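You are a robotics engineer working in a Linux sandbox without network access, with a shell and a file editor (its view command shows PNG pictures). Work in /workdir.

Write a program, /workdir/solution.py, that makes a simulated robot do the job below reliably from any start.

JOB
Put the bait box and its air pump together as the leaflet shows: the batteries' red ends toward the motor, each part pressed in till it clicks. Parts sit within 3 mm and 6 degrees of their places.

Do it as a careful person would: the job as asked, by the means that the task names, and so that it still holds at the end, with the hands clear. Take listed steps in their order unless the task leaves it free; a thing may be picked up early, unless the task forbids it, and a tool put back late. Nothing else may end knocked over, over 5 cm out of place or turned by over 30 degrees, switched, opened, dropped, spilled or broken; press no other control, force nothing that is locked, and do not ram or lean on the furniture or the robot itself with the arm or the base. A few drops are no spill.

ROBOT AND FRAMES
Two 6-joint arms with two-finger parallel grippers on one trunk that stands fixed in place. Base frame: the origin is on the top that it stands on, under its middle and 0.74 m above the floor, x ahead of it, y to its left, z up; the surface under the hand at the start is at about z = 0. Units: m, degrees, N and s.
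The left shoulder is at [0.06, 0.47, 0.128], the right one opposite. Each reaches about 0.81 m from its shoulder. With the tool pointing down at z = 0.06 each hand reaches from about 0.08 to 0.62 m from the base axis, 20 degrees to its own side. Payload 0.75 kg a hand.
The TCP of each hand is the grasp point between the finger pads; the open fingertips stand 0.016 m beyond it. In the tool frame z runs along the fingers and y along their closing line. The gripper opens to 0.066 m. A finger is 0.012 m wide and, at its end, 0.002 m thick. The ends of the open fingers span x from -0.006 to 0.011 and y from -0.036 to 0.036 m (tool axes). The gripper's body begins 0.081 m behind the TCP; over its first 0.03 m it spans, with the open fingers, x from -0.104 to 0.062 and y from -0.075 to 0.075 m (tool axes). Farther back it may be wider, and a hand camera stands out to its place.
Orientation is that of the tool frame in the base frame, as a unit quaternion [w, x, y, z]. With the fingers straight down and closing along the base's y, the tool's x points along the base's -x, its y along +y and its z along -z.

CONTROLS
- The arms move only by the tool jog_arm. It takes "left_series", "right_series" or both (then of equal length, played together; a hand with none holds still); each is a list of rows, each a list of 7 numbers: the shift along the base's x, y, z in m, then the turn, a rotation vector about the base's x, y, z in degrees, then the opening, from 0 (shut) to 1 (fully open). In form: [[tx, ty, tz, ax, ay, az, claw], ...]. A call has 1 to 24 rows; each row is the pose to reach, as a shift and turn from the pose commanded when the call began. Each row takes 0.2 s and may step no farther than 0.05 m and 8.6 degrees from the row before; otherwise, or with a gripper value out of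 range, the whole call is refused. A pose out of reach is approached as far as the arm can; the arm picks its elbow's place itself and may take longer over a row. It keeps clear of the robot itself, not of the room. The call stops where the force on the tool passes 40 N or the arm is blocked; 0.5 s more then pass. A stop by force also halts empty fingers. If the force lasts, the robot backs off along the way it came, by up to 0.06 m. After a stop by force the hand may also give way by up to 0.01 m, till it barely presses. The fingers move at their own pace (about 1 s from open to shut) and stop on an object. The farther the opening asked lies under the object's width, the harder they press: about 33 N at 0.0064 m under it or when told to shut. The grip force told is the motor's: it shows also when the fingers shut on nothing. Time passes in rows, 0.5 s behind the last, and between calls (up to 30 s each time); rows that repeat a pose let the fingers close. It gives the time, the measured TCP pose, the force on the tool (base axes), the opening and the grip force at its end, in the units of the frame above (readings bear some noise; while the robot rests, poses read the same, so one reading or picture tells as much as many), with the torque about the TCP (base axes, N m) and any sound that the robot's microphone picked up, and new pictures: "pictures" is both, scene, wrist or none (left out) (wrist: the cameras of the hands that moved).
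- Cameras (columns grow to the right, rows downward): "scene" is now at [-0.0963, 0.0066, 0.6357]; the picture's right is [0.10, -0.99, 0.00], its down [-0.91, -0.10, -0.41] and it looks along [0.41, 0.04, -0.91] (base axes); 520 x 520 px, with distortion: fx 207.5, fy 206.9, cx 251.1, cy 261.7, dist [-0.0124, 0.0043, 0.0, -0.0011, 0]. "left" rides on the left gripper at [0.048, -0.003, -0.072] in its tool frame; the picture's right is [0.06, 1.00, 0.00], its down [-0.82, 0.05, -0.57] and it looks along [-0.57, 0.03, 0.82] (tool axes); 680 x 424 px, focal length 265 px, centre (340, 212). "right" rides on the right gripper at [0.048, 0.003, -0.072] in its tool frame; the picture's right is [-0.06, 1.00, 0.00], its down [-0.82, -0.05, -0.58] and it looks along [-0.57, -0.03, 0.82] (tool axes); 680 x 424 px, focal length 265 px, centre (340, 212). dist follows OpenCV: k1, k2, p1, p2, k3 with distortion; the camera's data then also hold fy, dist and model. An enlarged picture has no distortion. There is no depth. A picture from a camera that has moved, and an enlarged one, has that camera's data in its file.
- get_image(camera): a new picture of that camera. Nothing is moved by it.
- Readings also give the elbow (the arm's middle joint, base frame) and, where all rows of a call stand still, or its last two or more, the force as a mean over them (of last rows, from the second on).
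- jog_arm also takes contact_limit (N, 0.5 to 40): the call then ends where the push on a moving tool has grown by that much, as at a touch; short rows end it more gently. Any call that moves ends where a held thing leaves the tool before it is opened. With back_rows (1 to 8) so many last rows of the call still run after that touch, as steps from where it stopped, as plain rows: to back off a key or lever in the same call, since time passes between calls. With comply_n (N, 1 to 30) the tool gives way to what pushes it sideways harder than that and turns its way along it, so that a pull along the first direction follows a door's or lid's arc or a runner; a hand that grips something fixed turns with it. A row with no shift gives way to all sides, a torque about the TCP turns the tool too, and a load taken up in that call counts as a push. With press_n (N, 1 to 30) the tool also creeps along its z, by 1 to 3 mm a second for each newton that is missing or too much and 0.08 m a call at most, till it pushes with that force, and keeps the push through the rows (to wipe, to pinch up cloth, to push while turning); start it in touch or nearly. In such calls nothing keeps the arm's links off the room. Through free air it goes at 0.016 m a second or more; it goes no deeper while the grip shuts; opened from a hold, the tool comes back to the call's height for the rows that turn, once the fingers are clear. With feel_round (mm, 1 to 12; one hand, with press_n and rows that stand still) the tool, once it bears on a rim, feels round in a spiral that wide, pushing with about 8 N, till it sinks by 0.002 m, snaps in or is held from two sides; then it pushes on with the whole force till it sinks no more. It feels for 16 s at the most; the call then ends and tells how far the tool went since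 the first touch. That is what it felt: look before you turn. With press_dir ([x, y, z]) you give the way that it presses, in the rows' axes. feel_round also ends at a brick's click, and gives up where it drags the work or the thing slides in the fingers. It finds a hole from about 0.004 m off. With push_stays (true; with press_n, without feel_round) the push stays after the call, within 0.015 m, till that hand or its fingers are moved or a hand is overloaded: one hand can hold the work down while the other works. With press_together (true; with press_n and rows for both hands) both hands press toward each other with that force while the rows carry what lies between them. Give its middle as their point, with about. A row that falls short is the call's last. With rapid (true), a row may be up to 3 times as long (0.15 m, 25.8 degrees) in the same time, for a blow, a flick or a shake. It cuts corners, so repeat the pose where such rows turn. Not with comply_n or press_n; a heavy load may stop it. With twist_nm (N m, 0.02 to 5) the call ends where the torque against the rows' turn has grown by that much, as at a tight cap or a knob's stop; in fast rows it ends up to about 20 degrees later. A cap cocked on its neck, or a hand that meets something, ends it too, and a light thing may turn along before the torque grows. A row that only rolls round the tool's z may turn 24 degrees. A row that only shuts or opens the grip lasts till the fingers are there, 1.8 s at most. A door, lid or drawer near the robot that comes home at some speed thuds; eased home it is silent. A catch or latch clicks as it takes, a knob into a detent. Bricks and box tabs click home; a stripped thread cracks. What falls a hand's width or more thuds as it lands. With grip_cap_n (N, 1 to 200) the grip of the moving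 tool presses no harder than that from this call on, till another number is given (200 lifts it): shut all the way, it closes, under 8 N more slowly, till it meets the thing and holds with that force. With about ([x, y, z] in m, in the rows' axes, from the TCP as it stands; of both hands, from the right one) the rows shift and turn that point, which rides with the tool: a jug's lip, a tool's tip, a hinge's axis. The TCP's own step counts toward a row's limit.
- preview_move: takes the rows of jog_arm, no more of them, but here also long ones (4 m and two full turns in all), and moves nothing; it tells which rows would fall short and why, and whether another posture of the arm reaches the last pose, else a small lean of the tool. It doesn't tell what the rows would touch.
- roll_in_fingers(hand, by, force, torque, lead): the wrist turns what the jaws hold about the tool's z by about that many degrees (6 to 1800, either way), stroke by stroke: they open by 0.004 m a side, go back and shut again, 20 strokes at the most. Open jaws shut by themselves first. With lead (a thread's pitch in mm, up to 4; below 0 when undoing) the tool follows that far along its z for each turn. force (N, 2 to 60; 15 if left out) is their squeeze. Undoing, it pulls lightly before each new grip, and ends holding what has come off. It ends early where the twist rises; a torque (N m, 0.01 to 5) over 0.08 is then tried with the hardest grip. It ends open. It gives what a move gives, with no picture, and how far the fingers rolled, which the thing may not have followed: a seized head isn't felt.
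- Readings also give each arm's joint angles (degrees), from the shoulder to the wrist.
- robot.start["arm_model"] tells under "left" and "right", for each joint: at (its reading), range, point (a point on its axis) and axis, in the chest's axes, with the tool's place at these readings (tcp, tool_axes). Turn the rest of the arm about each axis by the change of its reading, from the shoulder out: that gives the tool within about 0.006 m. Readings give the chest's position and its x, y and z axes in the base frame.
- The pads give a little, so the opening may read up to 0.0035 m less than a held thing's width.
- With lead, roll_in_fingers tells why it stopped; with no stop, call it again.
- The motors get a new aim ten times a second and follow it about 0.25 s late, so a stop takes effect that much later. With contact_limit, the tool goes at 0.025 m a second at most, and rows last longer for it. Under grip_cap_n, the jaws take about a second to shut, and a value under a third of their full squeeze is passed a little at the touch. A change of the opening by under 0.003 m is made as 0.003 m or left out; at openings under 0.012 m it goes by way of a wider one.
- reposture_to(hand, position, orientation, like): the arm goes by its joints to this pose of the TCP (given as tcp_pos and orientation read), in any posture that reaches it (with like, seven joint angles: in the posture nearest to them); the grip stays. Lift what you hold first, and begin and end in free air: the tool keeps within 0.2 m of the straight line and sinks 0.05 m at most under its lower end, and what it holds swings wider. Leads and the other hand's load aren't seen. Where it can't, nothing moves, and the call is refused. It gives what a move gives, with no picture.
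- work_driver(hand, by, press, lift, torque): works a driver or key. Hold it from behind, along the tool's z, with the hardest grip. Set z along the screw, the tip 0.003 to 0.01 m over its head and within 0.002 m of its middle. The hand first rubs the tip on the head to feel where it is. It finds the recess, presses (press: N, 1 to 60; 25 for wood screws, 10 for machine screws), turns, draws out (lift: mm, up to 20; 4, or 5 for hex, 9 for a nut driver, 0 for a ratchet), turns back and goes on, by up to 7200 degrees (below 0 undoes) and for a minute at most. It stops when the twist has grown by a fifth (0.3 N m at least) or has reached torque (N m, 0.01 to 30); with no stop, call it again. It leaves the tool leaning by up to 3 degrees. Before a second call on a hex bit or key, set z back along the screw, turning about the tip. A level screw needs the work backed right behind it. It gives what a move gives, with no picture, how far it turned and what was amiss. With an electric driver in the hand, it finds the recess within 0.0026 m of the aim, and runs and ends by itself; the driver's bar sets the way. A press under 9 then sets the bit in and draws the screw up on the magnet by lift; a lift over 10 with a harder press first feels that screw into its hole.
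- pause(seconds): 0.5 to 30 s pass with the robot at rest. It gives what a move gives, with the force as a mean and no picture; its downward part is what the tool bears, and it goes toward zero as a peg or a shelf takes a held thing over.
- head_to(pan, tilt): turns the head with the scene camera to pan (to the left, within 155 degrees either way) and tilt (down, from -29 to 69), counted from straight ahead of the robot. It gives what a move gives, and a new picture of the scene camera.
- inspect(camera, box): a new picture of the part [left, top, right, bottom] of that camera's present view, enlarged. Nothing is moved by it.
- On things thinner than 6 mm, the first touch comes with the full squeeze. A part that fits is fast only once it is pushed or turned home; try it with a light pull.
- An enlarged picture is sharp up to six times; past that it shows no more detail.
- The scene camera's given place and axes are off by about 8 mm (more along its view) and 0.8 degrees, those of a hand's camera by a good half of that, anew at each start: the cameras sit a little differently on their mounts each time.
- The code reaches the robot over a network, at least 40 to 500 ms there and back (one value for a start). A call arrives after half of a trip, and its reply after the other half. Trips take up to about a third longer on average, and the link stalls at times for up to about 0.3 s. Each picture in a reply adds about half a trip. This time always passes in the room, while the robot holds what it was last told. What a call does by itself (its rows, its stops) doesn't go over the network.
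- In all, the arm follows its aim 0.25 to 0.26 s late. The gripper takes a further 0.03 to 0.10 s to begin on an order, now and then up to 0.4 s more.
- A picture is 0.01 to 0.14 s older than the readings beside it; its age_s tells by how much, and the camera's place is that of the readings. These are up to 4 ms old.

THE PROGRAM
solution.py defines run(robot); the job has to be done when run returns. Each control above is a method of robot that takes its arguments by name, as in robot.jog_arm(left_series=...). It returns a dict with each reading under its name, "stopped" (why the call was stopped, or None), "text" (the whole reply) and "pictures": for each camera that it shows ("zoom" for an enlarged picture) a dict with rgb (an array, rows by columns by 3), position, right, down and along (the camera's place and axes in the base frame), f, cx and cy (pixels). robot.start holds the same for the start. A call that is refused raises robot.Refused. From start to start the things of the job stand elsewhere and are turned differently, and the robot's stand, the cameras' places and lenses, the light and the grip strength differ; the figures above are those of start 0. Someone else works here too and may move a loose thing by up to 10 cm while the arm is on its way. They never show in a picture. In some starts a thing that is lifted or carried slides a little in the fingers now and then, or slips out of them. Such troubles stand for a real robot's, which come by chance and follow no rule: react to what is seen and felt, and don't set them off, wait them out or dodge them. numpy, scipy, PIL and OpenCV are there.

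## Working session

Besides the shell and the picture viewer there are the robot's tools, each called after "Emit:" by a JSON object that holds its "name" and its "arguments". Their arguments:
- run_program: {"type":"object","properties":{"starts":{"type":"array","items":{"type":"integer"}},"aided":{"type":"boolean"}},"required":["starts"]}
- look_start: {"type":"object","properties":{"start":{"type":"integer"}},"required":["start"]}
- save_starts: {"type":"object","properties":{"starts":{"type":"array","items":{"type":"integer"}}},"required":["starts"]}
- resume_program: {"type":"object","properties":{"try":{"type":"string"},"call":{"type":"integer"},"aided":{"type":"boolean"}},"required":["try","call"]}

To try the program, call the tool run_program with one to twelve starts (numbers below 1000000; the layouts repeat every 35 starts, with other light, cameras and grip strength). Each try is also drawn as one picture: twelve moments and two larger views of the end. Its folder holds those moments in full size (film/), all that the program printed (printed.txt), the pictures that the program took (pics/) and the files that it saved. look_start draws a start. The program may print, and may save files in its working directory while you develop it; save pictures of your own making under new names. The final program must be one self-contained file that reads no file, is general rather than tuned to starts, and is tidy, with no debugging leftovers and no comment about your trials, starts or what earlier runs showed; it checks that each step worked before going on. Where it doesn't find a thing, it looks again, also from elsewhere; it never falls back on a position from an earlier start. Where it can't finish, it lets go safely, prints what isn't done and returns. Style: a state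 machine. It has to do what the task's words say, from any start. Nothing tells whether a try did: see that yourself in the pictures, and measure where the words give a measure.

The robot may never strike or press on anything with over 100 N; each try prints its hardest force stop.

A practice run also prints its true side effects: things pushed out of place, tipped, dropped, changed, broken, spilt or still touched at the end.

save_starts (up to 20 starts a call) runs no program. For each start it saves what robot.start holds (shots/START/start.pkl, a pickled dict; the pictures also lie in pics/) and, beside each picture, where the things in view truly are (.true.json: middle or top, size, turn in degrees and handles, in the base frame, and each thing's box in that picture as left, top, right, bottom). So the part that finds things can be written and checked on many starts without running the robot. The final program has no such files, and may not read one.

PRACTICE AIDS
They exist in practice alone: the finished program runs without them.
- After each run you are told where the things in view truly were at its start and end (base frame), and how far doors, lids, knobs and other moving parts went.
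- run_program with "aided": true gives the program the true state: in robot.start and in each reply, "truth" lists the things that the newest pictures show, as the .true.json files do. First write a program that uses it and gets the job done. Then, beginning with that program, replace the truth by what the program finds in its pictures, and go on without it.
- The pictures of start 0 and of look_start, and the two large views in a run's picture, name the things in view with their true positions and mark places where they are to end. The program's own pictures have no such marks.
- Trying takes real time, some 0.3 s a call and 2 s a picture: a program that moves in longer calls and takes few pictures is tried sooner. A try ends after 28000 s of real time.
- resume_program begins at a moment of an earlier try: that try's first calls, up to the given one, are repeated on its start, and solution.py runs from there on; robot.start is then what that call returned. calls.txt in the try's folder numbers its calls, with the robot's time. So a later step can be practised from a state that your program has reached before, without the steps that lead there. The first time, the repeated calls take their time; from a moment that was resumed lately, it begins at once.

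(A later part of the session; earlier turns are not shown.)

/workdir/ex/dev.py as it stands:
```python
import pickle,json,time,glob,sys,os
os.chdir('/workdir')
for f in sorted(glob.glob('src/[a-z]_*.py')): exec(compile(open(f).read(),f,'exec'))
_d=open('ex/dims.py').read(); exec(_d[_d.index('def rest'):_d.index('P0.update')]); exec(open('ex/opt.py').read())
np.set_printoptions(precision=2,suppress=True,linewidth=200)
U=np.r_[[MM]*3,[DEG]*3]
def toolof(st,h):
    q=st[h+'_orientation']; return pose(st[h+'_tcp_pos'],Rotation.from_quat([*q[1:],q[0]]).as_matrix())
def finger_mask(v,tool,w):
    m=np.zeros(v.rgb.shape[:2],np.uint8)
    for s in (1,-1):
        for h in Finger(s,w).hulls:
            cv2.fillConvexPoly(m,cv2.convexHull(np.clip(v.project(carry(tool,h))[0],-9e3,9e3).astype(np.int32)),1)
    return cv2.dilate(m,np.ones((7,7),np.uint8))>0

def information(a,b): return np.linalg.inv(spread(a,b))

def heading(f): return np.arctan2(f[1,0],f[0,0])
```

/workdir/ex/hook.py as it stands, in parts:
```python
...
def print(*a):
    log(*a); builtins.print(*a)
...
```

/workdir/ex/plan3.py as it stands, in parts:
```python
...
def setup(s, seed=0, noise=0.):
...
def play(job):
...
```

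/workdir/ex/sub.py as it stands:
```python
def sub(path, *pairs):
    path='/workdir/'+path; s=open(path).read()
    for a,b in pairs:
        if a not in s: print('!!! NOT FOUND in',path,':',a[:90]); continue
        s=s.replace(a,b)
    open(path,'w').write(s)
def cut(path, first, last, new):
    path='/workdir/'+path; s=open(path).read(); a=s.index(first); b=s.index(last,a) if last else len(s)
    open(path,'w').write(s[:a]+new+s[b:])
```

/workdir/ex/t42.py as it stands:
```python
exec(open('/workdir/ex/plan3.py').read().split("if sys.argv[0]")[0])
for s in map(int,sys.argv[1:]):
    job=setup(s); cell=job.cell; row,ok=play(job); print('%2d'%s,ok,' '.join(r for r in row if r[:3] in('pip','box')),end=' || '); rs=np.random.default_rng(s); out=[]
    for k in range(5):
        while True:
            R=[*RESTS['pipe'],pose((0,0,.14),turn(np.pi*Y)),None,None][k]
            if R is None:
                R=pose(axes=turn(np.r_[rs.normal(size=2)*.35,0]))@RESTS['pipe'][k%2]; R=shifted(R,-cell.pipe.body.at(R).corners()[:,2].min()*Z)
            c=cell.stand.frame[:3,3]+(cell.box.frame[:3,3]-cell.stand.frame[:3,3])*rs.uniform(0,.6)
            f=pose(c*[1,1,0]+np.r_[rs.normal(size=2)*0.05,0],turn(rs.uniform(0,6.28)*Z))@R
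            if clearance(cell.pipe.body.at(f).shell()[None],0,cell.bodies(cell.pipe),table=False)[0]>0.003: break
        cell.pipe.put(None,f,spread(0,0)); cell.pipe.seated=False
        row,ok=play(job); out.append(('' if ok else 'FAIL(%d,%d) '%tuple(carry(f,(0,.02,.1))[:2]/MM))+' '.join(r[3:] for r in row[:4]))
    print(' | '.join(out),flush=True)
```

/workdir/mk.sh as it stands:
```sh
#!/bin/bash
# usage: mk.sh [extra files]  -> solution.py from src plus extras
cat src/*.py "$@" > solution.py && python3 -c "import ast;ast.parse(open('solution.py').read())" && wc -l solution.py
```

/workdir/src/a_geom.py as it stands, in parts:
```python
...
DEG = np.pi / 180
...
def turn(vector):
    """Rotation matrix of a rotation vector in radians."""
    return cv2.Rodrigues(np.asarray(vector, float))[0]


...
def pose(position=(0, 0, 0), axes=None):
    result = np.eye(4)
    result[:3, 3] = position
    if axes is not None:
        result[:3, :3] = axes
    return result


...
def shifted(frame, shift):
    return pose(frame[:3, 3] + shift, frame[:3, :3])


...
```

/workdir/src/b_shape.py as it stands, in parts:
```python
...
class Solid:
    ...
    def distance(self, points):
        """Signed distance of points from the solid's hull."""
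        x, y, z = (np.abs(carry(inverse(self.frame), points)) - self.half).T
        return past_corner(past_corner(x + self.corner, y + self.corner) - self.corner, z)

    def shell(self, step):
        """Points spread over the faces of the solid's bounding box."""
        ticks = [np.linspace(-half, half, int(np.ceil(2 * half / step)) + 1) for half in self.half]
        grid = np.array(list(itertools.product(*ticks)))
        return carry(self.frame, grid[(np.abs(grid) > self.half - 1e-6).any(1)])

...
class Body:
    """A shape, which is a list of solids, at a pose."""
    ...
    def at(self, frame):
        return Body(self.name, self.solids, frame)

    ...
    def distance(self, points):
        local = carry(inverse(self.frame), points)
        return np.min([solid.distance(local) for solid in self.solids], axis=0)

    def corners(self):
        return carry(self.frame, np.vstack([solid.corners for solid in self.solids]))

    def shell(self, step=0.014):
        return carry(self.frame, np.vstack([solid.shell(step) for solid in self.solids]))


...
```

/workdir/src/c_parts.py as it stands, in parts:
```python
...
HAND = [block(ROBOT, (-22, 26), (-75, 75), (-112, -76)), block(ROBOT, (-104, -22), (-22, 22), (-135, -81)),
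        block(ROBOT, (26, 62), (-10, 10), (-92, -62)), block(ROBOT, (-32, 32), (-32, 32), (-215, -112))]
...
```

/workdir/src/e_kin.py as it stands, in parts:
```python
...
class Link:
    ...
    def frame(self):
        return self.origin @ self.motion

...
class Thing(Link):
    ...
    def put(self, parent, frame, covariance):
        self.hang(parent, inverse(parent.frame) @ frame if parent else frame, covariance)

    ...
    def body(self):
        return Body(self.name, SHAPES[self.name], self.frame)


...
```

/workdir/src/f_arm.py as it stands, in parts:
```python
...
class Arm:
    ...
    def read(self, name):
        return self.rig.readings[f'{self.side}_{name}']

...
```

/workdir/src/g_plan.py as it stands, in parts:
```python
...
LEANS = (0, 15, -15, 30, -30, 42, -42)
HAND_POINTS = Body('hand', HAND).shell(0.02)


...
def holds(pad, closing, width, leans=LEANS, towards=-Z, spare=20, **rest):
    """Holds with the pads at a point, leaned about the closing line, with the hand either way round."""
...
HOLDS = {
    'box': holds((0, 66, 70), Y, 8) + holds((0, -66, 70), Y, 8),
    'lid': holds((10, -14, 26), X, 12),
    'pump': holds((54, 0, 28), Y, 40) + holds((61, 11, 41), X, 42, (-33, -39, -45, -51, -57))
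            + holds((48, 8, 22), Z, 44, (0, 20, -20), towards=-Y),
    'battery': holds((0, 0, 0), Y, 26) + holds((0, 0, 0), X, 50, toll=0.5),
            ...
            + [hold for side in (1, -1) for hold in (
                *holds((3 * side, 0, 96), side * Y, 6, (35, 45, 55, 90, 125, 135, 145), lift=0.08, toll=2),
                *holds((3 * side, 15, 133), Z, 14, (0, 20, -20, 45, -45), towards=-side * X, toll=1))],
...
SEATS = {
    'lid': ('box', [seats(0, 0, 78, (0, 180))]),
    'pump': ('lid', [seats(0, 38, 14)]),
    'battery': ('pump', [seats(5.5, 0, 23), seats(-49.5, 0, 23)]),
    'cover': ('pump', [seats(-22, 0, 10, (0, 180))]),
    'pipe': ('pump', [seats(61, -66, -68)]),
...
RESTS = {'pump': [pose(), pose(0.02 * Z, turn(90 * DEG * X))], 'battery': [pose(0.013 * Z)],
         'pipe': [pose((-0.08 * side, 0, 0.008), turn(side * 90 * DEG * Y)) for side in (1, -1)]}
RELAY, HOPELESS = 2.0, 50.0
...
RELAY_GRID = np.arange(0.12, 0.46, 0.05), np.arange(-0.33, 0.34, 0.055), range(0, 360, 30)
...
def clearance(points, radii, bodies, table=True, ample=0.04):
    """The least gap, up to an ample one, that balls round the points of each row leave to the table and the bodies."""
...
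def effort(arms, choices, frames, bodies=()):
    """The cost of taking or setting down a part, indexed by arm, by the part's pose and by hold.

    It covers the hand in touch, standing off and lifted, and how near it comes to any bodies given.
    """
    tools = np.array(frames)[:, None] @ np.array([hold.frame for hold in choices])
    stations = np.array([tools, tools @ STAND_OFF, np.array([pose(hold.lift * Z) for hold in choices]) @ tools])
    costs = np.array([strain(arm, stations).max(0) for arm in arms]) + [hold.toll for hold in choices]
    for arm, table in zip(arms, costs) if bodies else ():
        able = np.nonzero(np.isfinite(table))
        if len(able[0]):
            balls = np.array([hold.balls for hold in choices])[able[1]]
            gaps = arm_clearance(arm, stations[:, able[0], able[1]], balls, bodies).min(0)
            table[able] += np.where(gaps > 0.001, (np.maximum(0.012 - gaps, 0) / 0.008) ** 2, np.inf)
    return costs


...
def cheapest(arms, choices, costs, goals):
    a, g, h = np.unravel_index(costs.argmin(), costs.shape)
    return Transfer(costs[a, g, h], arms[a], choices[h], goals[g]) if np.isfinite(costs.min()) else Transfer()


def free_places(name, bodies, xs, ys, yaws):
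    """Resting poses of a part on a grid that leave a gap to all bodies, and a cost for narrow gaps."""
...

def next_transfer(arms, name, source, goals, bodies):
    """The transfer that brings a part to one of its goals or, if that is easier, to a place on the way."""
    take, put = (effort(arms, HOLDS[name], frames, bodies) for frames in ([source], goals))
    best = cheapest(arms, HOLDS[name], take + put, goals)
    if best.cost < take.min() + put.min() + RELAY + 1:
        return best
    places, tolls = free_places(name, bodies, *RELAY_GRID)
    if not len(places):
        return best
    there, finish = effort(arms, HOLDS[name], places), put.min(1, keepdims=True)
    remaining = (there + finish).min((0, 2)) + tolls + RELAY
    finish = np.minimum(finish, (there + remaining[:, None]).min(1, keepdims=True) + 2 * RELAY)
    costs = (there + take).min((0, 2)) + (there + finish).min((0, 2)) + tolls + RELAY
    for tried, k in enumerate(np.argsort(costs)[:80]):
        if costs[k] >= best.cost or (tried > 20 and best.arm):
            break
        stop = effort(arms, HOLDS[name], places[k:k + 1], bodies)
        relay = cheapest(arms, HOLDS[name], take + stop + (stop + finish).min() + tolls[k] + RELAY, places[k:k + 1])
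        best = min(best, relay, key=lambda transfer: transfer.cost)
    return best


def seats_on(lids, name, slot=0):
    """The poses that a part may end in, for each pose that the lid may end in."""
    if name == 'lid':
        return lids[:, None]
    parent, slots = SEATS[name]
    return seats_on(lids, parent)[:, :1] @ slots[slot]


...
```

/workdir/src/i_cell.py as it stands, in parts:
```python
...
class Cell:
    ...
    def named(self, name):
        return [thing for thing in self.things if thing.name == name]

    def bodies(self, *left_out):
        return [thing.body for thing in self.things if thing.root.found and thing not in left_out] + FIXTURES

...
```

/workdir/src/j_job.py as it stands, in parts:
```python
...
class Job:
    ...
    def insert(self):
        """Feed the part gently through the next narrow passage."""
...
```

```bash
cd /workdir && cat src/d_vision.py; cat ex/hook.py; cat ex/plan3.py
```

```text
# ---------------------------------------------------------------- pictures

TABLE_COLOUR = np.array([5.22, 5.01, 4.71])
SWELLING = 0.4  # pixels
WORK_AREA = np.array([[-0.06, -0.54], [0.75, 0.63]])


def soft(value):
    return 0.5 + 0.5 * np.tanh(value)


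def tint(logs, colour):
    """How far log RGB values lean to a colour; about zero on the colour's border, one well inside it."""
    red, blue = logs[..., 0] - logs[..., 1], logs[..., 2] - logs[..., 1]
    light = logs.max(-1)
    if colour == GREEN:
        return np.minimum((-red - 0.06) / 0.12, (0.04 - blue) / 0.08)
    if colour == YELLOW:
        return np.minimum((-blue - 1.3 * red - 0.27) / 0.2, (red + 0.12) / 0.08)
    if colour == RED:
        return (red + 0.8 * blue - 0.2) / 0.18
    if colour == BLUE:
        return np.minimum((blue - red - 0.25) / 0.25, (blue - 0.06) / 0.12)
    if colour == WOOD:
        return np.min([(red - blue - 0.28) / 0.12, (red - 0.02) / 0.08, -tint(logs, RED), -tint(logs, YELLOW)], 0)
    if colour == PALE:
        return np.min([(0.35 - np.abs(red - blue)) / 0.14, (red + 0.12) / 0.05, (light - 4.3) / 0.3], 0)
    return (5.3 - light) / 0.4 - np.maximum(light - logs.min(-1) - 0.2, 0) / 0.16 - np.maximum(-red - 0.1, 0) / 0.1


def camera_frame(picture):
    """The camera's pose as read, with x to the right, y down and z along the view."""
    axes = np.c_[picture['right'], picture['down'], picture['along']]
    return pose(picture['position'], Rotation.from_matrix(axes).as_matrix())


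class View:
    """A picture, and the link that stands for its pinhole camera."""

    def __init__(self, picture, camera):
        self.rgb, self.focal = picture['rgb'], picture['f']
        self.centre = np.array([picture['cx'], picture['cy']]) - 0.5
        self.camera, self.frame = camera, camera.frame
        self.logs = np.log(cv2.GaussianBlur(self.rgb.astype(np.float32), (0, 0), 0.6) + 10) - camera.colour_cast
        self.size = np.array(self.rgb.shape[1::-1])
        self.robot = []
        self.masked = np.zeros(self.rgb.shape[:2], np.uint8)

    @property
    def eye(self):
        return self.frame[:3, 3]

    def project(self, points):
        local = carry(inverse(self.frame), points)
        depth = np.maximum(local[..., 2], 0.005)
        return local[..., :2] / depth[..., None] * self.focal + self.centre, depth

    def rays(self, pixels):
        flat = (np.asarray(pixels, float) - self.centre) / self.focal
        return unit(np.concatenate([flat, np.ones_like(flat[..., :1])], -1)) @ self.frame[:3, :3].T

    def at_height(self, pixels, height):
        rays = self.rays(pixels)
        return self.eye + rays * ((height - self.eye[2]) / np.minimum(rays[..., 2:], -1e-3))

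    def grid(self, stride, first=(0, 0), last=None):
        """Pixels a stride apart, from a first cell of the grid to a last one."""
        last = self.size // stride if last is None else last
        return np.stack(np.meshgrid(*map(np.arange, first, last)), -1) * stride

    def over_table(self, pixels, height=0.0):
        spots = self.at_height(pixels, height)[..., :2]
        return self.shows(pixels) & ((spots > WORK_AREA[0]) & (spots < WORK_AREA[1])).all(-1)

    def balance(self):
        """Learn the camera's brightness and colour cast from the wood of the table."""
        pixels = self.grid(4)
        pixels = pixels[self.over_table(pixels) & (self.rays(pixels)[..., 2] < -0.6)]
        logs = self.logs[pixels[:, 1], pixels[:, 0]]
        wood = logs[logs[:, 0] - logs[:, 2] > 0.28]
        if len(wood) > 200:
            cast = (np.median(wood, 0) - TABLE_COLOUR).astype(np.float32)
            self.logs, self.camera.colour_cast = self.logs - cast, self.camera.colour_cast + cast

    def mask(self, points):
        """Leave out the part of the picture that the hull of these points covers."""
        hull = cv2.convexHull(np.clip(self.project(points)[0], -9000, 9000).astype(np.int32))
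        cv2.fillConvexPoly(self.masked, hull, 1)
        cv2.polylines(self.masked, [hull], True, 1, 7)

    def shows(self, pixels, margin=4):
        inside = ((pixels >= margin) & (pixels < self.size - margin)).all(-1)
        spots = np.clip(pixels, 0, self.size - 1).astype(int)
        return inside & (self.masked[spots[..., 1], spots[..., 0]] == 0)


@dataclass
class Edges:
    """The visible outline points of some bodies in one view."""
    view: View
    points: np.ndarray
    normals: np.ndarray
    inside: np.ndarray
    outside: np.ndarray
    length: float

    def projected(self):
        """Pixels, outward directions in the picture, and pixels per metre."""
        pixels, depth = self.view.project(self.points)
        local = self.normals @ self.view.frame[:3, :3]
        return pixels, unit(local[:, :2]), self.view.focal / depth

    def slopes(self, pivot):
        """How each point moves along its outward direction, in pixels, when the bodies are nudged about the pivot."""
        pixels, outward, scale = self.projected()
        slant = (outward * (pixels - self.view.centre)).sum(1) / self.view.focal
        gradient = (np.c_[outward, -slant] * scale[:, None]) @ self.view.frame[:3, :3].T
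        return np.c_[gradient, np.cross(self.points - pivot, gradient)]

    def response(self, reach):
        """For each point and each offset within reach: how well an edge there fits the colours expected."""
        pixels, outward, _ = self.projected()
        offsets = np.arange(-reach - 3, reach + 4)
        spots = (pixels[:, None] + offsets[:, None] * outward[:, None]).astype(np.float32)
        along = (outward[:, None, ::-1] * (1, -1)).astype(np.float32)
        logs = np.mean([cv2.remap(self.view.logs, spots + k * along, None, cv2.INTER_LINEAR,
                                  borderMode=cv2.BORDER_REPLICATE) for k in (-1, 0, 1)], 0)
        values = np.exp(logs / 2)
        strength = norm(values[:, 4:-2] - values[:, 2:-4])
        inner, outer = (logs[:, :-6] + logs[:, 1:-5]) / 2, (logs[:, 6:] + logs[:, 5:-1]) / 2
        match = np.zeros_like(strength)
        for colour in np.unique(self.inside):
            rows = self.inside == colour
            own, beyond = tint(inner[rows], colour), tint(outer[rows], colour)
            match[rows] = soft(3 * own + 1) * soft(3 * (own - beyond) - 2) * soft(2 + (colour == DARK) * 2 - 2 * beyond)
        for colour in set(self.outside) & set(VIVID):
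            rows = self.outside == colour
            match[rows] *= 0.15 + 0.85 * soft(2 * tint(outer[rows], colour) + 1.5)
        return strength, match * np.tanh(strength / 0.8) * self.view.shows(spots[:, 3:-3])

    def candidates(self, reach):
        """Offsets and scores of the three best edges near each point."""
        strength, score = self.response(reach)
        before, middle, after = strength[:, :-2], strength[:, 1:-1], strength[:, 2:]
        peaks = np.where((middle >= before) & (middle > after), score[:, 1:-1], 0)
        best = np.argsort(-peaks, axis=1)[:, :3]
        before, middle, after, peaks = (np.take_along_axis(a, best, 1) for a in (before, middle, after, peaks))
        fine = 0.5 * (before - after) / np.minimum(before - 2 * middle + after, -1e-6)
        return best - reach + 1 + np.clip(fine, -0.5, 0.5), peaks


def visible_edges(view, bodies, others):
    """The outline of the bodies where it stands against another colour and nothing hides it."""
    depth = min(max(norm(body.frame[:3, 3] - view.eye), 0.1) for body in bodies)
    step = np.clip(5 * depth / view.focal, 1.2 * MM, 4 * MM)
    points, normals, inside = (np.concatenate(a) for a in zip(*[body.outline(view.eye, step) for body in bodies]))
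    pixels, depth = view.project(points)
    near = view.shows(pixels) & (depth > 0.02)
    points, normals, inside, depth = points[near], normals[near], inside[near], depth[near]
    beside = points + normals * (0.3 * MM + 1.5 * depth / view.focal)[:, None] - view.eye
    met, outside = cast([*bodies, *others, *view.robot], view.eye, unit(beside))
    keep = (met > norm(beside) - 2.5 * MM) & (outside != inside) & ~((outside == ROBOT) & (inside == DARK))
    met, _ = cast([*others, *view.robot], view.eye, unit(points - view.eye))
    keep &= (met > norm(points - view.eye) - 2.5 * MM) & ((inside != OTHER) | np.isin(outside, VIVID))
    keep &= np.isin(inside, VIVID) | (outside != NOTHING) | view.over_table(pixels[near])
    own = cast(bodies, view.eye, unit(points - normals * 0.5 * MM - view.eye))[1]
    keep &= (own == inside) | (own == NOTHING)
    plain = inside == OTHER
    normals[plain], inside[plain], outside[plain] = -normals[plain], outside[plain], OTHER
    return Edges(view, points[keep], normals[keep], inside[keep], outside[keep], step)


# ---------------------------------------------------------------- fitting shapes to pictures

@dataclass
class Fit:
    """A fitted pose, with the share and the length of the visible outline that lie on edges there."""
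    frame: np.ndarray
    evidence: np.ndarray
    share: float
    length: float


def coarse_step(outlines, pivot, covariance, random):
    """Search the prior's range at random for the nudge that lays the outlines on matching edges."""
    spread = np.linalg.cholesky(covariance)
    tables = []
    for edges in outlines:
        slopes = edges.slopes(pivot)
        reach = int(np.clip(2.5 * np.percentile(norm(slopes @ spread), 80), 6, 90))
        tables.append((slopes, reach, edges.response(reach)[1].astype(np.float32)))
    best = np.zeros((1, 6))
    for width in (1.0, 0.5, 0.25, 0.12, 0.06):
        trials = np.vstack([best, best[random.integers(len(best), size=700)] + width * random.normal(size=(700, 6))])
        total = -0.004 * (trials ** 2).sum(1) * sum(len(slopes) for slopes, _, _ in tables)
        for slopes, reach, score in tables:
            blur = max(1.0, width * reach / 8)
            widened = cv2.GaussianBlur(cv2.dilate(score, np.ones((1, 2 * int(blur / 2) + 1), np.uint8)),
                                       (2 * int(3 * blur) + 1, 1), blur)
            offsets = np.rint(trials @ (slopes @ spread).T).astype(int)
            found = widened[np.arange(len(slopes)), np.clip(offsets + reach, 0, 2 * reach)]
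            total += (found * (np.abs(offsets) <= reach)).sum(1)
        best = trials[np.argsort(-total)[:12]]
    return spread @ best[0]


def fit(bodies, frame, prior, views, others=(), search=True):
    """Move bodies that ride on a frame until their outlines lie on the pictures' edges.

    The prior is the information on the frame as given; the evidence returned is that of the pictures alone.
    Blur makes outlines look a little swollen or shrunk, which is fitted along as a seventh unknown.
    """
    start, result = frame, Fit(frame, np.zeros((6, 6)), 0.0, 0.0)
    mounts = [inverse(frame) @ body.frame for body in bodies]

    def outlines():
        moved = [body.at(frame @ mount) for body, mount in zip(bodies, mounts)]
        return [edges for edges in (visible_edges(view, moved, others) for view in views) if len(edges.points) > 3]

    random = np.random.default_rng(0)
    for narrowing in (1.0, 0.15) if search else ():
        if seen := outlines():
            frame = nudged(frame, coarse_step(seen, frame[:3, 3], np.linalg.inv(prior) * narrowing, random))
    for reach, widths in ((10, (5, 4, 3, 2)), (6, (3, 2, 1.5, 1)), (4, (1.5, 1, 1, 1))):
        if not (seen := outlines()):
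            return result
        slopes = np.pad(np.vstack([edges.slopes(frame[:3, 3]) for edges in seen]), ((0, 0), (0, 1)), constant_values=1)
        offsets, scores = (np.vstack(a) for a in zip(*[edges.candidates(reach) for edges in seen]))
        noise = np.concatenate([np.hypot(0.5, 0.2 * MM * edges.projected()[2]) for edges in seen])
        lengths = np.concatenate([np.full(len(edges.points), edges.length) for edges in seen])
        step, behind, known = np.zeros(7), np.r_[difference(frame, start), 0], block_diag(prior, SWELLING ** -2)
        for width in widths:
            misses = offsets - (slopes @ step)[:, None]
            likely = scores * np.exp(-0.5 * (misses / (1.3 * width * noise[:, None])) ** 2)
            likely /= likely.sum(1, keepdims=True) + 0.15
            weight = likely.sum(1) * lengths / 0.012 / noise ** 2
            evidence = slopes.T @ (slopes * weight[:, None])
            pull = slopes.T @ ((likely * misses).sum(1) * lengths / 0.012 / noise ** 2)
            step += np.linalg.solve(evidence + known, pull - known @ (behind + step))
        frame = nudged(frame, step[:6])
        evidence = evidence[:6, :6] - np.outer(evidence[6, :6], evidence[6, :6]) / (evidence[6, 6] + known[6, 6])
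        close = ((np.abs(offsets - (slopes @ step)[:, None]) < 2.2 * noise[:, None]) & (scores > 0.15)).any(1)
        result = Fit(frame, evidence, lengths[close].sum() / lengths.sum(), lengths[close].sum())
    return result



# ===== development hooks
import pickle, time, builtins, traceback
np.set_printoptions(precision=2, suppress=True, linewidth=220)
U = np.r_[[MM] * 3, [DEG] * 3]
NAMES = {'bait box': 'box', 'bait box lid': 'lid', 'air pump': 'pump', 'battery': 'battery', 'battery cover': 'cover', 'air pipe': 'pipe', 'hatch plug': 'plug'}
DEV = dict(n=0, calls=0, truth=None, notes=[])
def log(*a):
    with open('log.txt', 'a') as f: builtins.print(*a, file=f)
def print(*a):
    log(*a); builtins.print(*a)
def rest(name, t):
    c = np.array(t['centre']); R = turn(t['yaw'] * DEG * Z)
    if name == 'pump': R = R @ turn(90 * DEG * X); return pose(c - R @ [0, 0, 0.0275], R)
    if name == 'battery': return pose(c, R)
    if name == 'pipe': R = R @ turn(-3 * DEG * X); return pose(c - R @ [0, 0.0325, 0.07], R)
    return pose(c * [1, 1, 0], R)
def overlay(view, bodies, others=()):
    im = view.rgb.copy()
    for b in bodies:
        e = visible_edges(view, [b], [o for o in [*bodies, *others] if o is not b])
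        if len(e.points) == 0: continue
        pix, out, sc = e.projected(); off, s = e.candidates(5)
        ok = ((np.abs(off) < 2.2 * np.hypot(.5, .2 * MM * sc)[:, None]) & (s > .15)).any(1)
        for p, k in zip(pix, ok): cv2.circle(im, tuple(np.rint(p * 8).astype(int)), 8, (0, 255, 255) if k else (255, 0, 255), -1, cv2.LINE_AA, 3)
    return im
_fit = fit
def fit(bodies, frame, prior, *a, **k):
    r = _fit(bodies, frame, prior, *a, **k); d = difference(r.frame, frame)
    DEV['fit'] = '%.2f/%d d%.1f,%.1f x%d' % (r.share, r.length / MM, norm(d[:3]) / MM, norm(d[3:]) / DEG, d @ prior @ d); return r
_measure = Rig.measure
def measure(self, link, body, *a, **k):
    r = _measure(self, link, body, *a, **k)
    if k.get('again') is False: DEV['notes'].append('AGAIN')
    elif r is not None: DEV['notes'].append('%s%s %s' % ('' if r else 'NO-', body.name[:4], DEV['fit']))
    return r
Rig.measure = measure
def dump(self, view):
    DEV['n'] += 1; view.frame = view.camera.frame
    cam = next((a.side for a in self.rig.arms if a.camera is view.camera), 'scene')
    log('  look %d %s:' % (DEV['n'], cam), '; '.join(DEV['notes'])); DEV['notes'] = []
    shown = [t for t in self.things if t.root.found]
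    cv2.imwrite('o%03d.jpg' % DEV['n'], overlay(view, [t.body for t in shown], FIXTURES)[..., ::-1], [1, 88])
    pickle.dump(dict(rgb=cv2.imencode('.png', view.rgb)[1], focal=view.focal, centre=view.centre, frame=view.frame, masked=cv2.imencode('.png', view.masked)[1], cam=cam, things=[(t.name, t.frame) for t in shown],
                     tools={a.side: (a.tool.frame, a.read('grip_width')) for a in self.rig.arms}, robot=[(b.name, b.frame) for b in view.robot], truth=DEV['truth']), open('o%03d.pkl' % DEV['n'], 'wb'))
_study = Cell.study
def study(self, view, *a, **k):
    fits = _study(self, view, *a, **k); dump(self, view); return fits
Cell.study = study
_call = Rig.call
def call(self, control, **arguments):
    reply = _call(self, control, **arguments); DEV['calls'] += 1
    if reply.get('truth'): DEV['truth'] = reply['truth']
    extra = {k: v for k, v in reply.items() if k not in self.robot.start and k not in ('truth',) and 'allow a turn' not in k and 'mean force' not in k}
    opts = {k: v for k, v in arguments.items() if not k.endswith('_series') and k not in ('camera', 'box')}
    if control == 'jog_arm' and (extra or reply['stopped'] or opts):
        side = 'left' if 'left_series' in arguments else 'right'
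        log('  call %d t%.0f' % (DEV['calls'], reply['clock']), {k: np.round(v, 2).tolist() for k, v in opts.items()}, 'stopped:', reply['stopped'], extra, 'F', reply[side + '_force'], 'w', reply[side + '_grip_width'])
    return reply
Rig.call = call
_settle = Arm.settle
def settle(self, goal, *a, **k):
    n = DEV['calls']; e0 = difference(self.tool.frame, goal) / U; r = _settle(self, goal, *a, **k)
    log('  settle', DEV['calls'] - n, e0.round(1), '->', (difference(self.tool.frame, goal) / U).round(1)); return r
Arm.settle = settle
_drive = Arm.drive
def drive(self, postures, push=None):
    r = _drive(self, postures, push)
    if DEV.get('sink') is not None: log('    push', None if push is None else round(push, 1), (difference(self.tool.frame, DEV['sink']) / U).round(1), self.read('force'), self.read('grip_width'))
    return r
Arm.drive = drive
_sink = Arm.sink
def sink(self, goal, *a, **k):
    DEV['sink'] = goal
    try: return _sink(self, goal, *a, **k)
    finally: DEV['sink'] = None
Arm.sink = sink
def show_truth():
    log('  TRUTH', '; '.join('%s %s y%d t%d' % (t['name'], np.round(np.array(t['centre']) / MM).astype(int), t['yaw'], t['tilt']) for t in DEV['truth'] or [] if t['name'] in NAMES))

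def fmt(f): return '%s/%s' % (np.round(f[:3, 3] / MM).astype(int), np.round(turn_vector(f[:3, :3]) / DEG).astype(int))
_locate = Cell.locate
def locate(self, thing, view, *a, **k):
    t0 = time.time(); r = _locate(self, thing, view, *a, **k)
    log('  locate', thing.name, thing.found and fmt(thing.frame), '%.1fs' % (time.time() - t0)); 
    if thing.found or thing.name in DEV.setdefault('once', set()): dump(self, view)
    if thing.found: DEV.setdefault('once', set()).add(thing.name)
    return r
Cell.locate = locate
_refit = Cell.refit
def refit(self, part, view):
    f = part.frame; r = _refit(self, part, view); log('  refit', part.name, r, (difference(part.frame, f) / U).round(1)); dump(self, view); DEV['story'].append('refit' + '-+'[bool(r)]); return r
Cell.refit = refit
DEV['story'] = []
_watch = Job.watch
def watch(self, *a, **k):
    r = _watch(self, *a, **k); s, t = misfit(self.part, self.target)
    log('  misfit', (s / MM).round(1), (t / DEG).round(1), 'in hand', (difference(inverse(self.part.place), self.hold.frame) / U).round(1), 'w', self.arm.read('grip_width')); return r
Job.watch = watch
_draw = Job.note_catch
def note_catch(self, *a):
    s, t = misfit(self.part, self.target); DEV['story'].append('catch%d' % round(s[2] / MM)); return _draw(self, *a)
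Job.note_catch = note_catch
def wrap(name):
    method = getattr(Job, name)
    def wrapped(self):
        what = self.part.name if self.part else ''
        log('==', name.upper(), what, self.arm.side if self.arm else '', 'call', DEV['calls'], 't %.0f' % self.rig.readings['clock'], ('dodge %s' % (best_dodge(self.catches) / U[[0, 1, 5]])) if name == 'insert' and self.catches else '')
        if name == 'take':
            log('  hold', HOLDS[what].index(self.hold), 'from', fmt(self.part.frame), 'to', fmt(self.goal), 'seat' if self.part.seat is not None else 'table')
            DEV['story'].append('| %s(%s%d)' % (what, self.arm.side[0], HOLDS[what].index(self.hold)))
        elif name not in ('choose', 'carry', 'check', 'survey', 'insert', 'push'): DEV['story'].append(name)
        try: state = method(self)
        except Trouble as e:
            log('  TROUBLE', e); DEV['story'].append('!%s!' % str(e)[:70]); raise
        if name == 'check':
            s, t = misfit(self.part, self.target); log('  checked', self.part.seated, self.rig.clicks > self.clicks, (s / MM).round(1), (t / DEG).round(1))
        if name in ('check', 'set_down', 'search', 'survey'): show_truth()
        return state
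    setattr(Job, name, wrapped)
for _state in State:
    if _state is not State.DONE: wrap(_state.name.lower())
def run(robot):
    job = Job(robot)
    try: job.run()
    except Exception: print(traceback.format_exc()[-1500:])
    print(' '.join(DEV['story']), 'calls', DEV['calls'])
__name__='x'; exec(open('/workdir/ex/plan_test.py').read())
def setup(s, seed=0, noise=0.):
    rig,B=world(s); job=Job(rig.robot); cell=job.cell; rs=np.random.default_rng(seed); used=[]
    for t in cell.things:
        b=next((b for b in B if b.name==t.name and b not in used),None)
        if b is None:
            if t.name=='leaflet': t.hang(None,pose((0.56,0.02,0),turn(-90*DEG*Z)),spread(0,0)); t.found=True
            continue
        used.append(b)
        if t.name=='stand': continue
        t.hang(None,nudged(b.frame,np.r_[rs.normal(size=2)*noise*MM,0,0,0,rs.normal()*noise*DEG/3]),spread(0,0)); t.found=True
    return job
def play(job):
    cell=job.cell; row=[]
    for i in range(25):
        st=job.choose()
        if st is not State.TAKE: break
        p=job.part
        c=effort([job.arm],[job.hold],[p.frame],cell.bodies(p)).min()+effort([job.arm],[job.hold],[job.goal],cell.bodies(p)).min()
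        row.append('%s%s%d%s%.0f'%(p.name[:3],job.arm.side[0].upper(),HOLDS[p.name].index(job.hold),':' if p.seat is not None else '~',c))
        if p is cell.box: row[-1]+='(%d,%d)'%(norm((job.goal-p.frame)[:2,3])/MM,difference(job.goal,p.frame)[5]/DEG)
        if cell.stand.parent is p: cell.stand.put(None,cell.stand.frame,spread(0,0)); cell.stand.found=True
        if p.seat is None: p.put(None,job.goal,spread(0,0))
        else: p.put(job.parent,job.target,spread(0,0)); p.seated=True
    return row, all(p.seated for p in cell.parts[1:])
if sys.argv[0].endswith('plan3.py'):
    noise=float(sys.argv[1])
    for s in map(int,sys.argv[2:]):
        t0=time.time(); job=setup(s,s,noise); row,ok=play(job); lid=job.cell.lid.frame
        print('%2d'%s,'ok  ' if ok else 'FAIL',' '.join(row),'lid(%.2f,%.2f,%d)'%(*lid[:2,3],heading(lid)/DEG),'%.0fs'%(time.time()-t0),flush=True)
```

```bash
cd /workdir && cat > /tmp/e1.py <<'EOF'
import sys; sys.path.insert(0,'ex')
from sub import sub
sub('src/g_plan.py',
("""    there, finish = effort(arms, HOLDS[name], places), put.min(1, keepdims=True)
    remaining = (there + finish).min((0, 2)) + tolls + RELAY
    finish = np.minimum(finish, (there + remaining[:, None]).min(1, keepdims=True) + 2 * RELAY)
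    costs = (there + take).min((0, 2)) + (there + finish).min((0, 2)) + tolls + RELAY
    for tried, k in enumerate(np.argsort(costs)[:80]):
        if costs[k] >= best.cost or (tried > 20 and best.arm):
            break
        stop = effort(arms, HOLDS[name], places[k:k + 1], bodies)
        relay = cheapest(arms, HOLDS[name], take + stop + (stop + finish).min() + tolls[k] + RELAY, places[k:k + 1])
        best = min(best, relay, key=lambda transfer: transfer.cost)
    return best
""",
"""    # The hand's clearance of the table is the same at all places; that of the bodies is checked for the best ones only.
    there = effort(arms, HOLDS[name], places)

    def stops(before, after):
        \"\"\"The likeliest places to change hold, with the costs of being there and of going on from there.\"\"\"
        ranks = np.argsort((there + before).min((0, 2)) + (there + after).min((0, 2)) + tolls)[:60]
        costs = effort(arms, HOLDS[name], places[ranks], bodies)
        return places[ranks], costs + ((costs + after).min((0, 2)) + tolls[ranks] + RELAY)[:, None]

    finish = put.min(1, keepdims=True)
    finish = np.minimum(finish, stops(0, finish)[1].min(1, keepdims=True) + RELAY)
    firsts, costs = stops(take, finish)
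    return min(best, cheapest(arms, HOLDS[name], take + costs, firsts), key=lambda transfer: transfer.cost)
"""),
("lift=0.08, toll=2)", "lift=0.08, toll=5)"),
)
EOF
python3 /tmp/e1.py; sed -n 1,40p ex/sub.py; cat ex/plan_test.py | head -40
```

```text
def sub(path, *pairs):
    path='/workdir/'+path; s=open(path).read()
    for a,b in pairs:
        if a not in s: print('!!! NOT FOUND in',path,':',a[:90]); continue
        s=s.replace(a,b)
    open(path,'w').write(s)
def cut(path, first, last, new):
    path='/workdir/'+path; s=open(path).read(); a=s.index(first); b=s.index(last,a) if last else len(s)
    open(path,'w').write(s[:a]+new+s[b:])
exec(open('/workdir/ex/dev.py').read())
class Fake:
    def __init__(s,st): s.start=st
def world(s):
    st=pickle.load(open(f'shots/{s}/start.pkl','rb')); T=json.load(open(f'shots/{s}/pics/000_scene.true.json'))['things']
    B=[]
    for t in T:
        if t['name'] in NAMES: B.append(Body(NAMES[t['name']],SHAPES[NAMES[t['name']]],rest(NAMES[t['name']],t)))
        if t['name']=='parts stand': R=turn(t['yaw']*DEG*Z); B.append(Body('stand',SHAPES['stand'],pose(np.array(t['centre'])*[1,1,0]+R@[.05,0,0],R)))
        if 'leaflet' in t['name']: R=turn(t['yaw']*DEG*Z); B.append(Body('leaflet',SHAPES['leaflet'],pose(np.array(t['centre'])*[1,1,0]-R@[0,.096,0],R)))
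    return Rig(Fake(st)),B
if __name__=='__main__':
  for s in range(25):
    rig,B=world(s); box=[b for b in B if b.name=='box'][0]; out=[]; t0=time.time()
    for yaw in (0,180):
        lid=box.frame@seats(0,0,78,(yaw,))[0]; pump=lid@seats(0,38,14)[0]
        G={'lid':[[lid]],'pump':[[pump]],'battery':[[pump@seats(x,0,23)[0]] for x in (-49.6,5.6)],'cover':[[pump@f for f in seats(-22,0,10,(0,180))]],'pipe':[[lid@seats(61,-28,-57)[0]]],'plug':[[lid@f for f in seats(-52,-26,6,range(0,360,30))]]}
        W=list(B); row=[]
        for name in G:
            for b,goals in zip([b for b in B if b.name==name],G[name]):
                W.remove(b); r=best_transfer(rig.arms,name,b.frame,goals,W+FIXTURES); W.append(b.at(goals[0]))
                row.append('%s %s%4.1f'%(name[:3],r.arm.side[0] if r.arm else '-',r.cost))
        out.append(' '.join(row))
    print('%2d'%s,' | '.join(out),'%.1f'%(time.time()-t0))
```

```bash
cd /workdir && cat > /tmp/e1.py <<'EOF'
import sys; sys.path.insert(0,'ex')
from sub import sub
sub('src/g_plan.py',
("""    # The hand's clearance of the table is the same at all places; that of the bodies is checked for the best ones only.
""",""),
("""HAND_POINTS = Body('hand', HAND).shell(0.02)
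""","""HAND_POINTS, HAND_CORNERS = Body('hand', HAND).shell(0.02), Body('hand', HAND).corners()
"""),
("""    for arm, table in zip(arms, costs) if bodies else ():
""","""    costs[:, (tools[..., 2, :3] @ HAND_CORNERS.T).min(-1) + tools[..., 2, 3] < 0.007] = np.inf
    for arm, table in zip(arms, costs) if bodies else ():
"""),
)
EOF
python3 /tmp/e1.py; ./mk.sh; export OMP_NUM_THREADS=1; (timeout 550 python3 ex/t42.py 0 1 2 3 4 5 > /tmp/a.txt 2>&1 &) ; timeout 550 python3 ex/t42.py 6 7 8 9 13 17 > /tmp/b.txt 2>&1; sleep 20; cat /tmp/a.txt /tmp/b.txt
```

```text
1987 solution.py
 0 True pipR0:2 || R56~7 L40:17 | FAIL(352,-59)  | R49~16 L40:17 | FAIL(311,-196)  | R46~14 L40:17
 1 True pipR11:4 || R40:18 | FAIL(162,-135)  | FAIL(304,-185)  | FAIL(311,-162)  | R45~13 L40:18
 2 True pipR1:2 || R52~5 L40:18 | R29~5 R16:17 | R25~16 R16:17 | R21~14 R16:17 | FAIL(231,-124) 
 3 True boxL14~0(49,0) pipR5:4 || R52~5 L40:17 | FAIL(245,-69)  | R49~17 L40:17 | FAIL(134,-132)  | R46~14 L40:17
 4 True boxL1~0(125,51) pipR1:1 || R52~5 L40:18 | FAIL(366,-130)  | FAIL(266,-130)  | FAIL(274,-185)  | R53~4 L40:18
 5 True pipR0:1 || FAIL(249,-170)  | R19:19 | FAIL(314,-176)  | R30~5 R16:16 | FAIL(296,-273) 
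 6 True pipR7:2 || R52~5 L40:17 | R28~5 R16:16 | R25~16 R16:16 | R18:16 | R53~4 L40:17
 7 True pipR3:1 || R52~5 L40:18 | R22~16 R16:16 | R22~16 R16:16 | R33~4 R16:16 | R45~12 L40:18
 8 True pipR3:1 || R40:17 | R18:16 | R25~16 R16:16 | R22~13 R16:16 | FAIL(530,-271) 
 9 True pipR4:2 || FAIL(313,-109)  | R28~5 L18:16 | FAIL(525,-230)  | R20~12 L18:16 | FAIL(264,-86) 
13 True pipR0:4 || R56~7 L40:17 | FAIL(288,-228)  | FAIL(321,-102)  | FAIL(231,-219)  | R56~5 L40:17
17 True pipR1:1 || FAIL(108,-229)  | R16:17 | R25~17 R16:17 | R28~3 R16:17 | FAIL(254,-182) 
```

```bash
cd /workdir && cat > ex/t46.py <<'EOF'
exec(open('/workdir/ex/plan3.py').read().split("if sys.argv[0]")[0])
for s in map(int,sys.argv[1:]):
    job=setup(s); cell=job.cell; row,ok=play(job); rs=np.random.default_rng(s); out=[]
    plug=cell.named('plug')[0]
    for k in range(5):
        while True:
            R=[*RESTS['pipe'],pose((0,0,.14),turn(np.pi*Y)),None,None][k]
            if R is None:
                R=pose(axes=turn(np.r_[rs.normal(size=2)*.35,0]))@RESTS['pipe'][k%2]; R=shifted(R,-cell.pipe.body.at(R).corners()[:,2].min()*Z)
            c=cell.stand.frame[:3,3]+(cell.box.frame[:3,3]-cell.stand.frame[:3,3])*rs.uniform(0,.6)
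            f=pose(c*[1,1,0]+np.r_[rs.normal(size=2)*0.05,0],turn(rs.uniform(0,6.28)*Z))@R
            if clearance(cell.pipe.body.at(f).shell()[None],0,cell.bodies(cell.pipe),table=False)[0]>0.003: break
        B=cell.bodies(cell.pipe)
        free=effort(job.rig.arms,HOLDS['pipe'],[f]); full=effort(job.rig.arms,HOLDS['pipe'],[f],B)
        t=next_transfer(job.rig.arms,'pipe',f,[cell.named('pump')[0].frame@SEATS['pipe'][1][0][0]],B)
        if t.arm: continue
        print(s,k,'free',np.isfinite(free).sum(),'full',np.isfinite(full).sum(),np.argwhere(np.isfinite(full))[:,2], {b.name:int(np.isfinite(effort(job.rig.arms,HOLDS['pipe'],[f],[b])).sum()) for b in B if b.name in('box','lid','pump','stand','mount','pole','cover')}, 'dist box %d stand %d'%tuple(1000*b.distance(cell.pipe.body.at(f).shell()).min() for b in (cell.box.body,cell.stand.body)),flush=True)
EOF
export OMP_NUM_THREADS=1; (timeout 550 python3 ex/t46.py 0 1 2 3 4 > /tmp/a.txt 2>&1 &) ; timeout 550 python3 ex/t46.py 5 8 9 13 17 > /tmp/b.txt 2>&1; sleep 15; cat /tmp/a.txt /tmp/b.txt
```

```text
0 1 free 16 full 3 [22 23 25] {'box': 5, 'lid': 4, 'pump': 4, 'cover': 5, 'stand': 16, 'pole': 16, 'mount': 16} dist box 37 stand 57
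0 3 free 6 full 6 [28 29 32 33 36 37] {'box': 6, 'lid': 6, 'pump': 6, 'cover': 6, 'stand': 6, 'pole': 6, 'mount': 6} dist box 119 stand 24
1 1 free 15 full 12 [18 19 20 21 28 29 30 31 32 33 35 36] {'box': 14, 'lid': 13, 'pump': 15, 'cover': 15, 'stand': 14, 'pole': 15, 'mount': 15} dist box 28 stand 39
1 2 free 1 full 1 [27] {'box': 1, 'lid': 1, 'pump': 1, 'cover': 1, 'stand': 1, 'pole': 1, 'mount': 1} dist box 133 stand 4
1 3 free 8 full 8 [14 15 16 17 18 19 20 21] {'box': 8, 'lid': 8, 'pump': 8, 'cover': 8, 'stand': 8, 'pole': 8, 'mount': 8} dist box 92 stand 53
2 4 free 17 full 1 [51] {'box': 2, 'lid': 3, 'pump': 7, 'cover': 11, 'stand': 11, 'pole': 11, 'mount': 11} dist box 31 stand 6
3 1 free 13 full 11 [18 19 20 21 28 29 30 31 32 33 35] {'box': 13, 'lid': 12, 'pump': 12, 'cover': 12, 'stand': 12, 'pole': 13, 'mount': 13} dist box 16 stand 25
3 3 free 19 full 17 [22 23 24 25 27 20 21 22 24 28 29 30 31 32 33 36 37] {'box': 17, 'lid': 17, 'pump': 17, 'cover': 17, 'stand': 19, 'pole': 19, 'mount': 19} dist box 82 stand 84
4 1 free 10 full 7 [21 28 29 30 31 32 33] {'box': 10, 'lid': 10, 'pump': 8, 'cover': 8, 'stand': 9, 'pole': 10, 'mount': 10} dist box 88 stand 16
5 0 free 18 full 3 [46 47 49] {'box': 4, 'lid': 4, 'pump': 5, 'cover': 6, 'stand': 18, 'pole': 18, 'mount': 18} dist box 16 stand 34
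5 2 free 8 full 0 [] {'box': 2, 'lid': 2, 'pump': 0, 'cover': 4, 'stand': 8, 'pole': 8, 'mount': 8} dist box 36 stand 14
5 4 free 8 full 8 [52 53 54 55 56 57 58 59] {'box': 8, 'lid': 8, 'pump': 8, 'cover': 8, 'stand': 8, 'pole': 8, 'mount': 8} dist box 121 stand 22
8 4 free 2 full 0 [] {'box': 2, 'lid': 2, 'pump': 2, 'cover': 2, 'stand': 2, 'pole': 2, 'mount': 2} dist box 234 stand 14
9 0 free 14 full 7 [42 43 44 45 53 55 57] {'box': 8, 'lid': 8, 'pump': 8, 'cover': 8, 'stand': 13, 'pole': 14, 'mount': 14} dist box 39 stand 33
9 2 free 8 full 8 [26 27 46 47 48 49 50 51] {'box': 8, 'lid': 8, 'pump': 8, 'cover': 8, 'stand': 8, 'pole': 8, 'mount': 8} dist box 279 stand 51
9 4 free 0 full 0 [] {'box': 0, 'lid': 0, 'pump': 0, 'cover': 0, 'stand': 0, 'pole': 0, 'mount': 0} dist box 19 stand 94
13 1 free 13 full 12 [16 18 20 21 22 23 25 28 29 30 32 33] {'box': 12, 'lid': 12, 'pump': 13, 'cover': 12, 'stand': 13, 'pole': 13, 'mount': 13} dist box 104 stand 40
13 2 free 10 full 0 [] {'box': 0, 'lid': 0, 'pump': 0, 'cover': 0, 'stand': 10, 'pole': 10, 'mount': 10} dist box 25 stand 24
13 3 free 17 full 15 [16 18 19 20 21 22 23 24 25 28 29 30 31 32 33] {'box': 16, 'lid': 16, 'pump': 17, 'cover': 17, 'stand': 16, 'pole': 17, 'mount': 17} dist box 94 stand 93
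17 0 free 15 full 10 [59 40 42 43 44 45 52 53 54 56] {'box': 12, 'lid': 12, 'pump': 14, 'cover': 15, 'stand': 15, 'pole': 15, 'mount': 13} dist box 54 stand 52
17 4 free 7 full 6 [38 39 40 41 42 43] {'box': 6, 'lid': 6, 'pump': 6, 'cover': 6, 'stand': 7, 'pole': 7, 'mount': 7} dist box 35 stand 20
```

```bash
cd /workdir && cat > /tmp/e1.py <<'EOF'
import sys; sys.path.insert(0,'ex')
from sub import sub
sub('src/g_plan.py',
("""         'pipe': [pose((-0.08 * side, 0, 0.008), turn(side * 90 * DEG * Y)) for side in (1, -1)]}""",
"""         'pipe': [*(pose((-0.08 * side, 0, 0.008), turn(side * 90 * DEG * Y)) for side in (1, -1)),
                  pose(0.14 * Z, turn(np.pi * Y))]}"""),
)
sub('ex/t42.py',("[*RESTS['pipe'],pose((0,0,.14),turn(np.pi*Y)),None,None]","[*RESTS['pipe'],None,None]"))
sub('ex/t46.py',("[*RESTS['pipe'],pose((0,0,.14),turn(np.pi*Y)),None,None]","[*RESTS['pipe'],None,None]"))
EOF
python3 /tmp/e1.py; ./mk.sh; export OMP_NUM_THREADS=1; (timeout 550 python3 ex/t42.py 0 1 2 3 4 5 > /tmp/a.txt 2>&1 &) ; time timeout 550 python3 ex/t42.py 6 7 8 9 13 17 > /tmp/b.txt 2>&1; sleep 20; cat /tmp/a.txt /tmp/b.txt
```

```text
1988 solution.py
 0 True pipR0:2 || R56~7 L40:17 | R22~17 L49~16 L40:17 | R49~16 L40:17 | FAIL(311,-196)  | R46~14 L40:17
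 1 True pipR11:4 || R40:18 | FAIL(162,-135)  | R27~14 R49~15 R40:18 | FAIL(311,-162)  | R45~13 L40:18
 2 True pipR1:2 || R52~5 L40:18 | R29~5 R16:17 | R25~16 R16:17 | R21~14 R16:17 | R51~14 R25~16 R16:17
 3 True boxL14~0(49,0) pipR5:4 || R52~5 L40:17 | FAIL(245,-69)  | R49~17 L40:17 | L27~13 L49~16 L40:17 | R46~14 L40:17
 4 True boxL1~0(125,51) pipR1:1 || R52~5 L40:18 | FAIL(366,-130)  | FAIL(266,-130)  | FAIL(274,-185)  | R53~4 L40:18
 6 True pipR7:2 || R52~5 L40:17 | R28~5 R16:16 | R25~16 R16:16 | R18:16 | R53~4 L40:17
 7 True pipR3:1 || R52~5 L40:18 | R22~16 R16:16 | R22~16 R16:16 | R33~4 R16:16 | R45~12 L40:18
 8 True pipR3:1 || R40:17 | R18:16 | R25~16 R16:16 | R22~13 R16:16 | FAIL(530,-271) 
 9 True pipR4:2 || FAIL(313,-109)  | R28~5 L18:16 | R50~13 L25~16 L16:16 | R20~12 L18:16 | FAIL(264,-86) 
13 True pipR0:4 || R56~7 L40:17 | R25~16 L49~16 L40:17 | FAIL(321,-102)  | R25~15 L49~16 L40:17 | R56~5 L40:17
17 True pipR1:1 || FAIL(108,-229)  | R16:17 | R25~17 R16:17 | R28~3 R16:17 | FAIL(254,-182) 
real	1m45.975s
user	1m35.813s
sys	0m8.640s
```

```bash
cd /workdir && cat > /tmp/e1.py <<'EOF'
import sys; sys.path.insert(0,'ex')
from sub import sub, cut
cut('src/g_plan.py','def next_transfer(','def seats_on(','''def relay_costs(there, tolls, finish):
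    """By arm, place and hold: the cost of setting a part down and going on from there, in up to three more holds."""
    for _ in range(3):
        costs = there + ((there + finish).min((0, 2)) + tolls + RELAY)[:, None]
        finish = np.minimum(finish, costs.min(1, keepdims=True) + RELAY)
    return costs


def next_transfer(arms, name, source, goals, bodies):
    """The transfer that brings a part to one of its goals or, if that is easier, to a place on the way."""
    choices = HOLDS[name]
    take, put = (effort(arms, choices, frames, bodies) for frames in ([source], goals))
    direct = cheapest(arms, choices, take + put, goals)
    if direct.cost < take.min() + put.min() + RELAY + 1 or np.isinf(take.min() + put.min()):
        return direct
    places, tolls = free_places(name, bodies, *RELAY_GRID)
    finish = put.min(1, keepdims=True)
    rough = relay_costs(effort(arms, choices, places), tolls, finish)
    ranks = np.argsort(rough, axis=1)[:, :4]
    likely = np.unique(ranks[np.isfinite(np.take_along_axis(rough, ranks, 1))])
    if not len(likely):
        return direct
    costs = relay_costs(effort(arms, choices, places[likely], bodies), tolls[likely], finish)
    return min(direct, cheapest(arms, choices, take + costs, places[likely]), key=lambda transfer: transfer.cost)


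''')
EOF
python3 /tmp/e1.py; ./mk.sh; export OMP_NUM_THREADS=1; (timeout 550 python3 ex/t42.py 0 1 2 3 4 5 > /tmp/a.txt 2>&1 &) ; time timeout 550 python3 ex/t42.py 6 7 8 9 13 17 > /tmp/b.txt 2>&1; sleep 20; cat /tmp/a.txt /tmp/b.txt
```

```text
1991 solution.py
 0 True pipR0:2 || R46~16 L40:17 | R22~17 R46~16 L40:17 | R49~16 L40:17 | R33~5 R22~16 R46~16 L40:17 | R46~14 L40:17
 1 True pipR11:4 || R40:18 | R28~5 L25~16 L49~16 L40:17 | R27~14 R49~15 R40:18 | R20~13 L25~16 L49~16 L40:17 | R45~13 L40:18
 2 True pipR1:2 || R52~5 L40:18 | R29~5 R16:17 | R25~16 R16:17 | R21~14 R16:17 | R51~14 R25~16 R16:17
 3 True boxL14~0(49,0) pipR5:4 || R52~5 L40:17 | R28~5 L25~16 L49~16 L40:17 | R49~17 L40:17 | L27~13 L49~16 L40:17 | R46~14 L40:17
 4 True boxL1~0(125,51) pipR1:1 || R52~5 L40:18 | R28~5 L22~16 L49~16 L40:17 | FAIL(266,-130)  | FAIL(274,-185)  | R53~4 L40:18
 5 True pipR0:1 || R46~16 R25~16 R16:16 | R19:19 | FAIL(314,-176)  | R30~5 R16:16 | R52~4 R46~16 R25~16 R16:16
 6 True pipR7:2 || R52~5 L40:17 | R28~5 R16:16 | R25~16 R16:16 | R18:16 | R53~4 L40:17
 7 True pipR3:1 || R52~5 L40:18 | R22~16 R16:16 | R22~16 R16:16 | R33~4 R16:16 | R45~12 L40:18
 8 True pipR3:1 || R40:17 | R18:16 | R25~16 R16:16 | R22~13 R16:16 | FAIL(530,-271) 
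 9 True pipR4:2 || R53~5 R46~15 R22~16 L19:16 | R28~5 L18:16 | R50~13 L25~16 L16:16 | R20~12 L18:16 | FAIL(264,-86) 
13 True pipR0:4 || R57~7 L53~6 L40:17 | R25~16 R49~16 L40:18 | FAIL(321,-102)  | R22~15 R49~16 L40:18 | L60~12 L40:17
17 True pipR1:1 || R53~5 R49~16 R25~15 R16:17 | R16:17 | R25~17 R16:17 | R28~3 R16:17 | R42~13 R49~16 R25~15 R16:17
real	1m50.108s
user	1m37.424s
sys	0m9.362s
```

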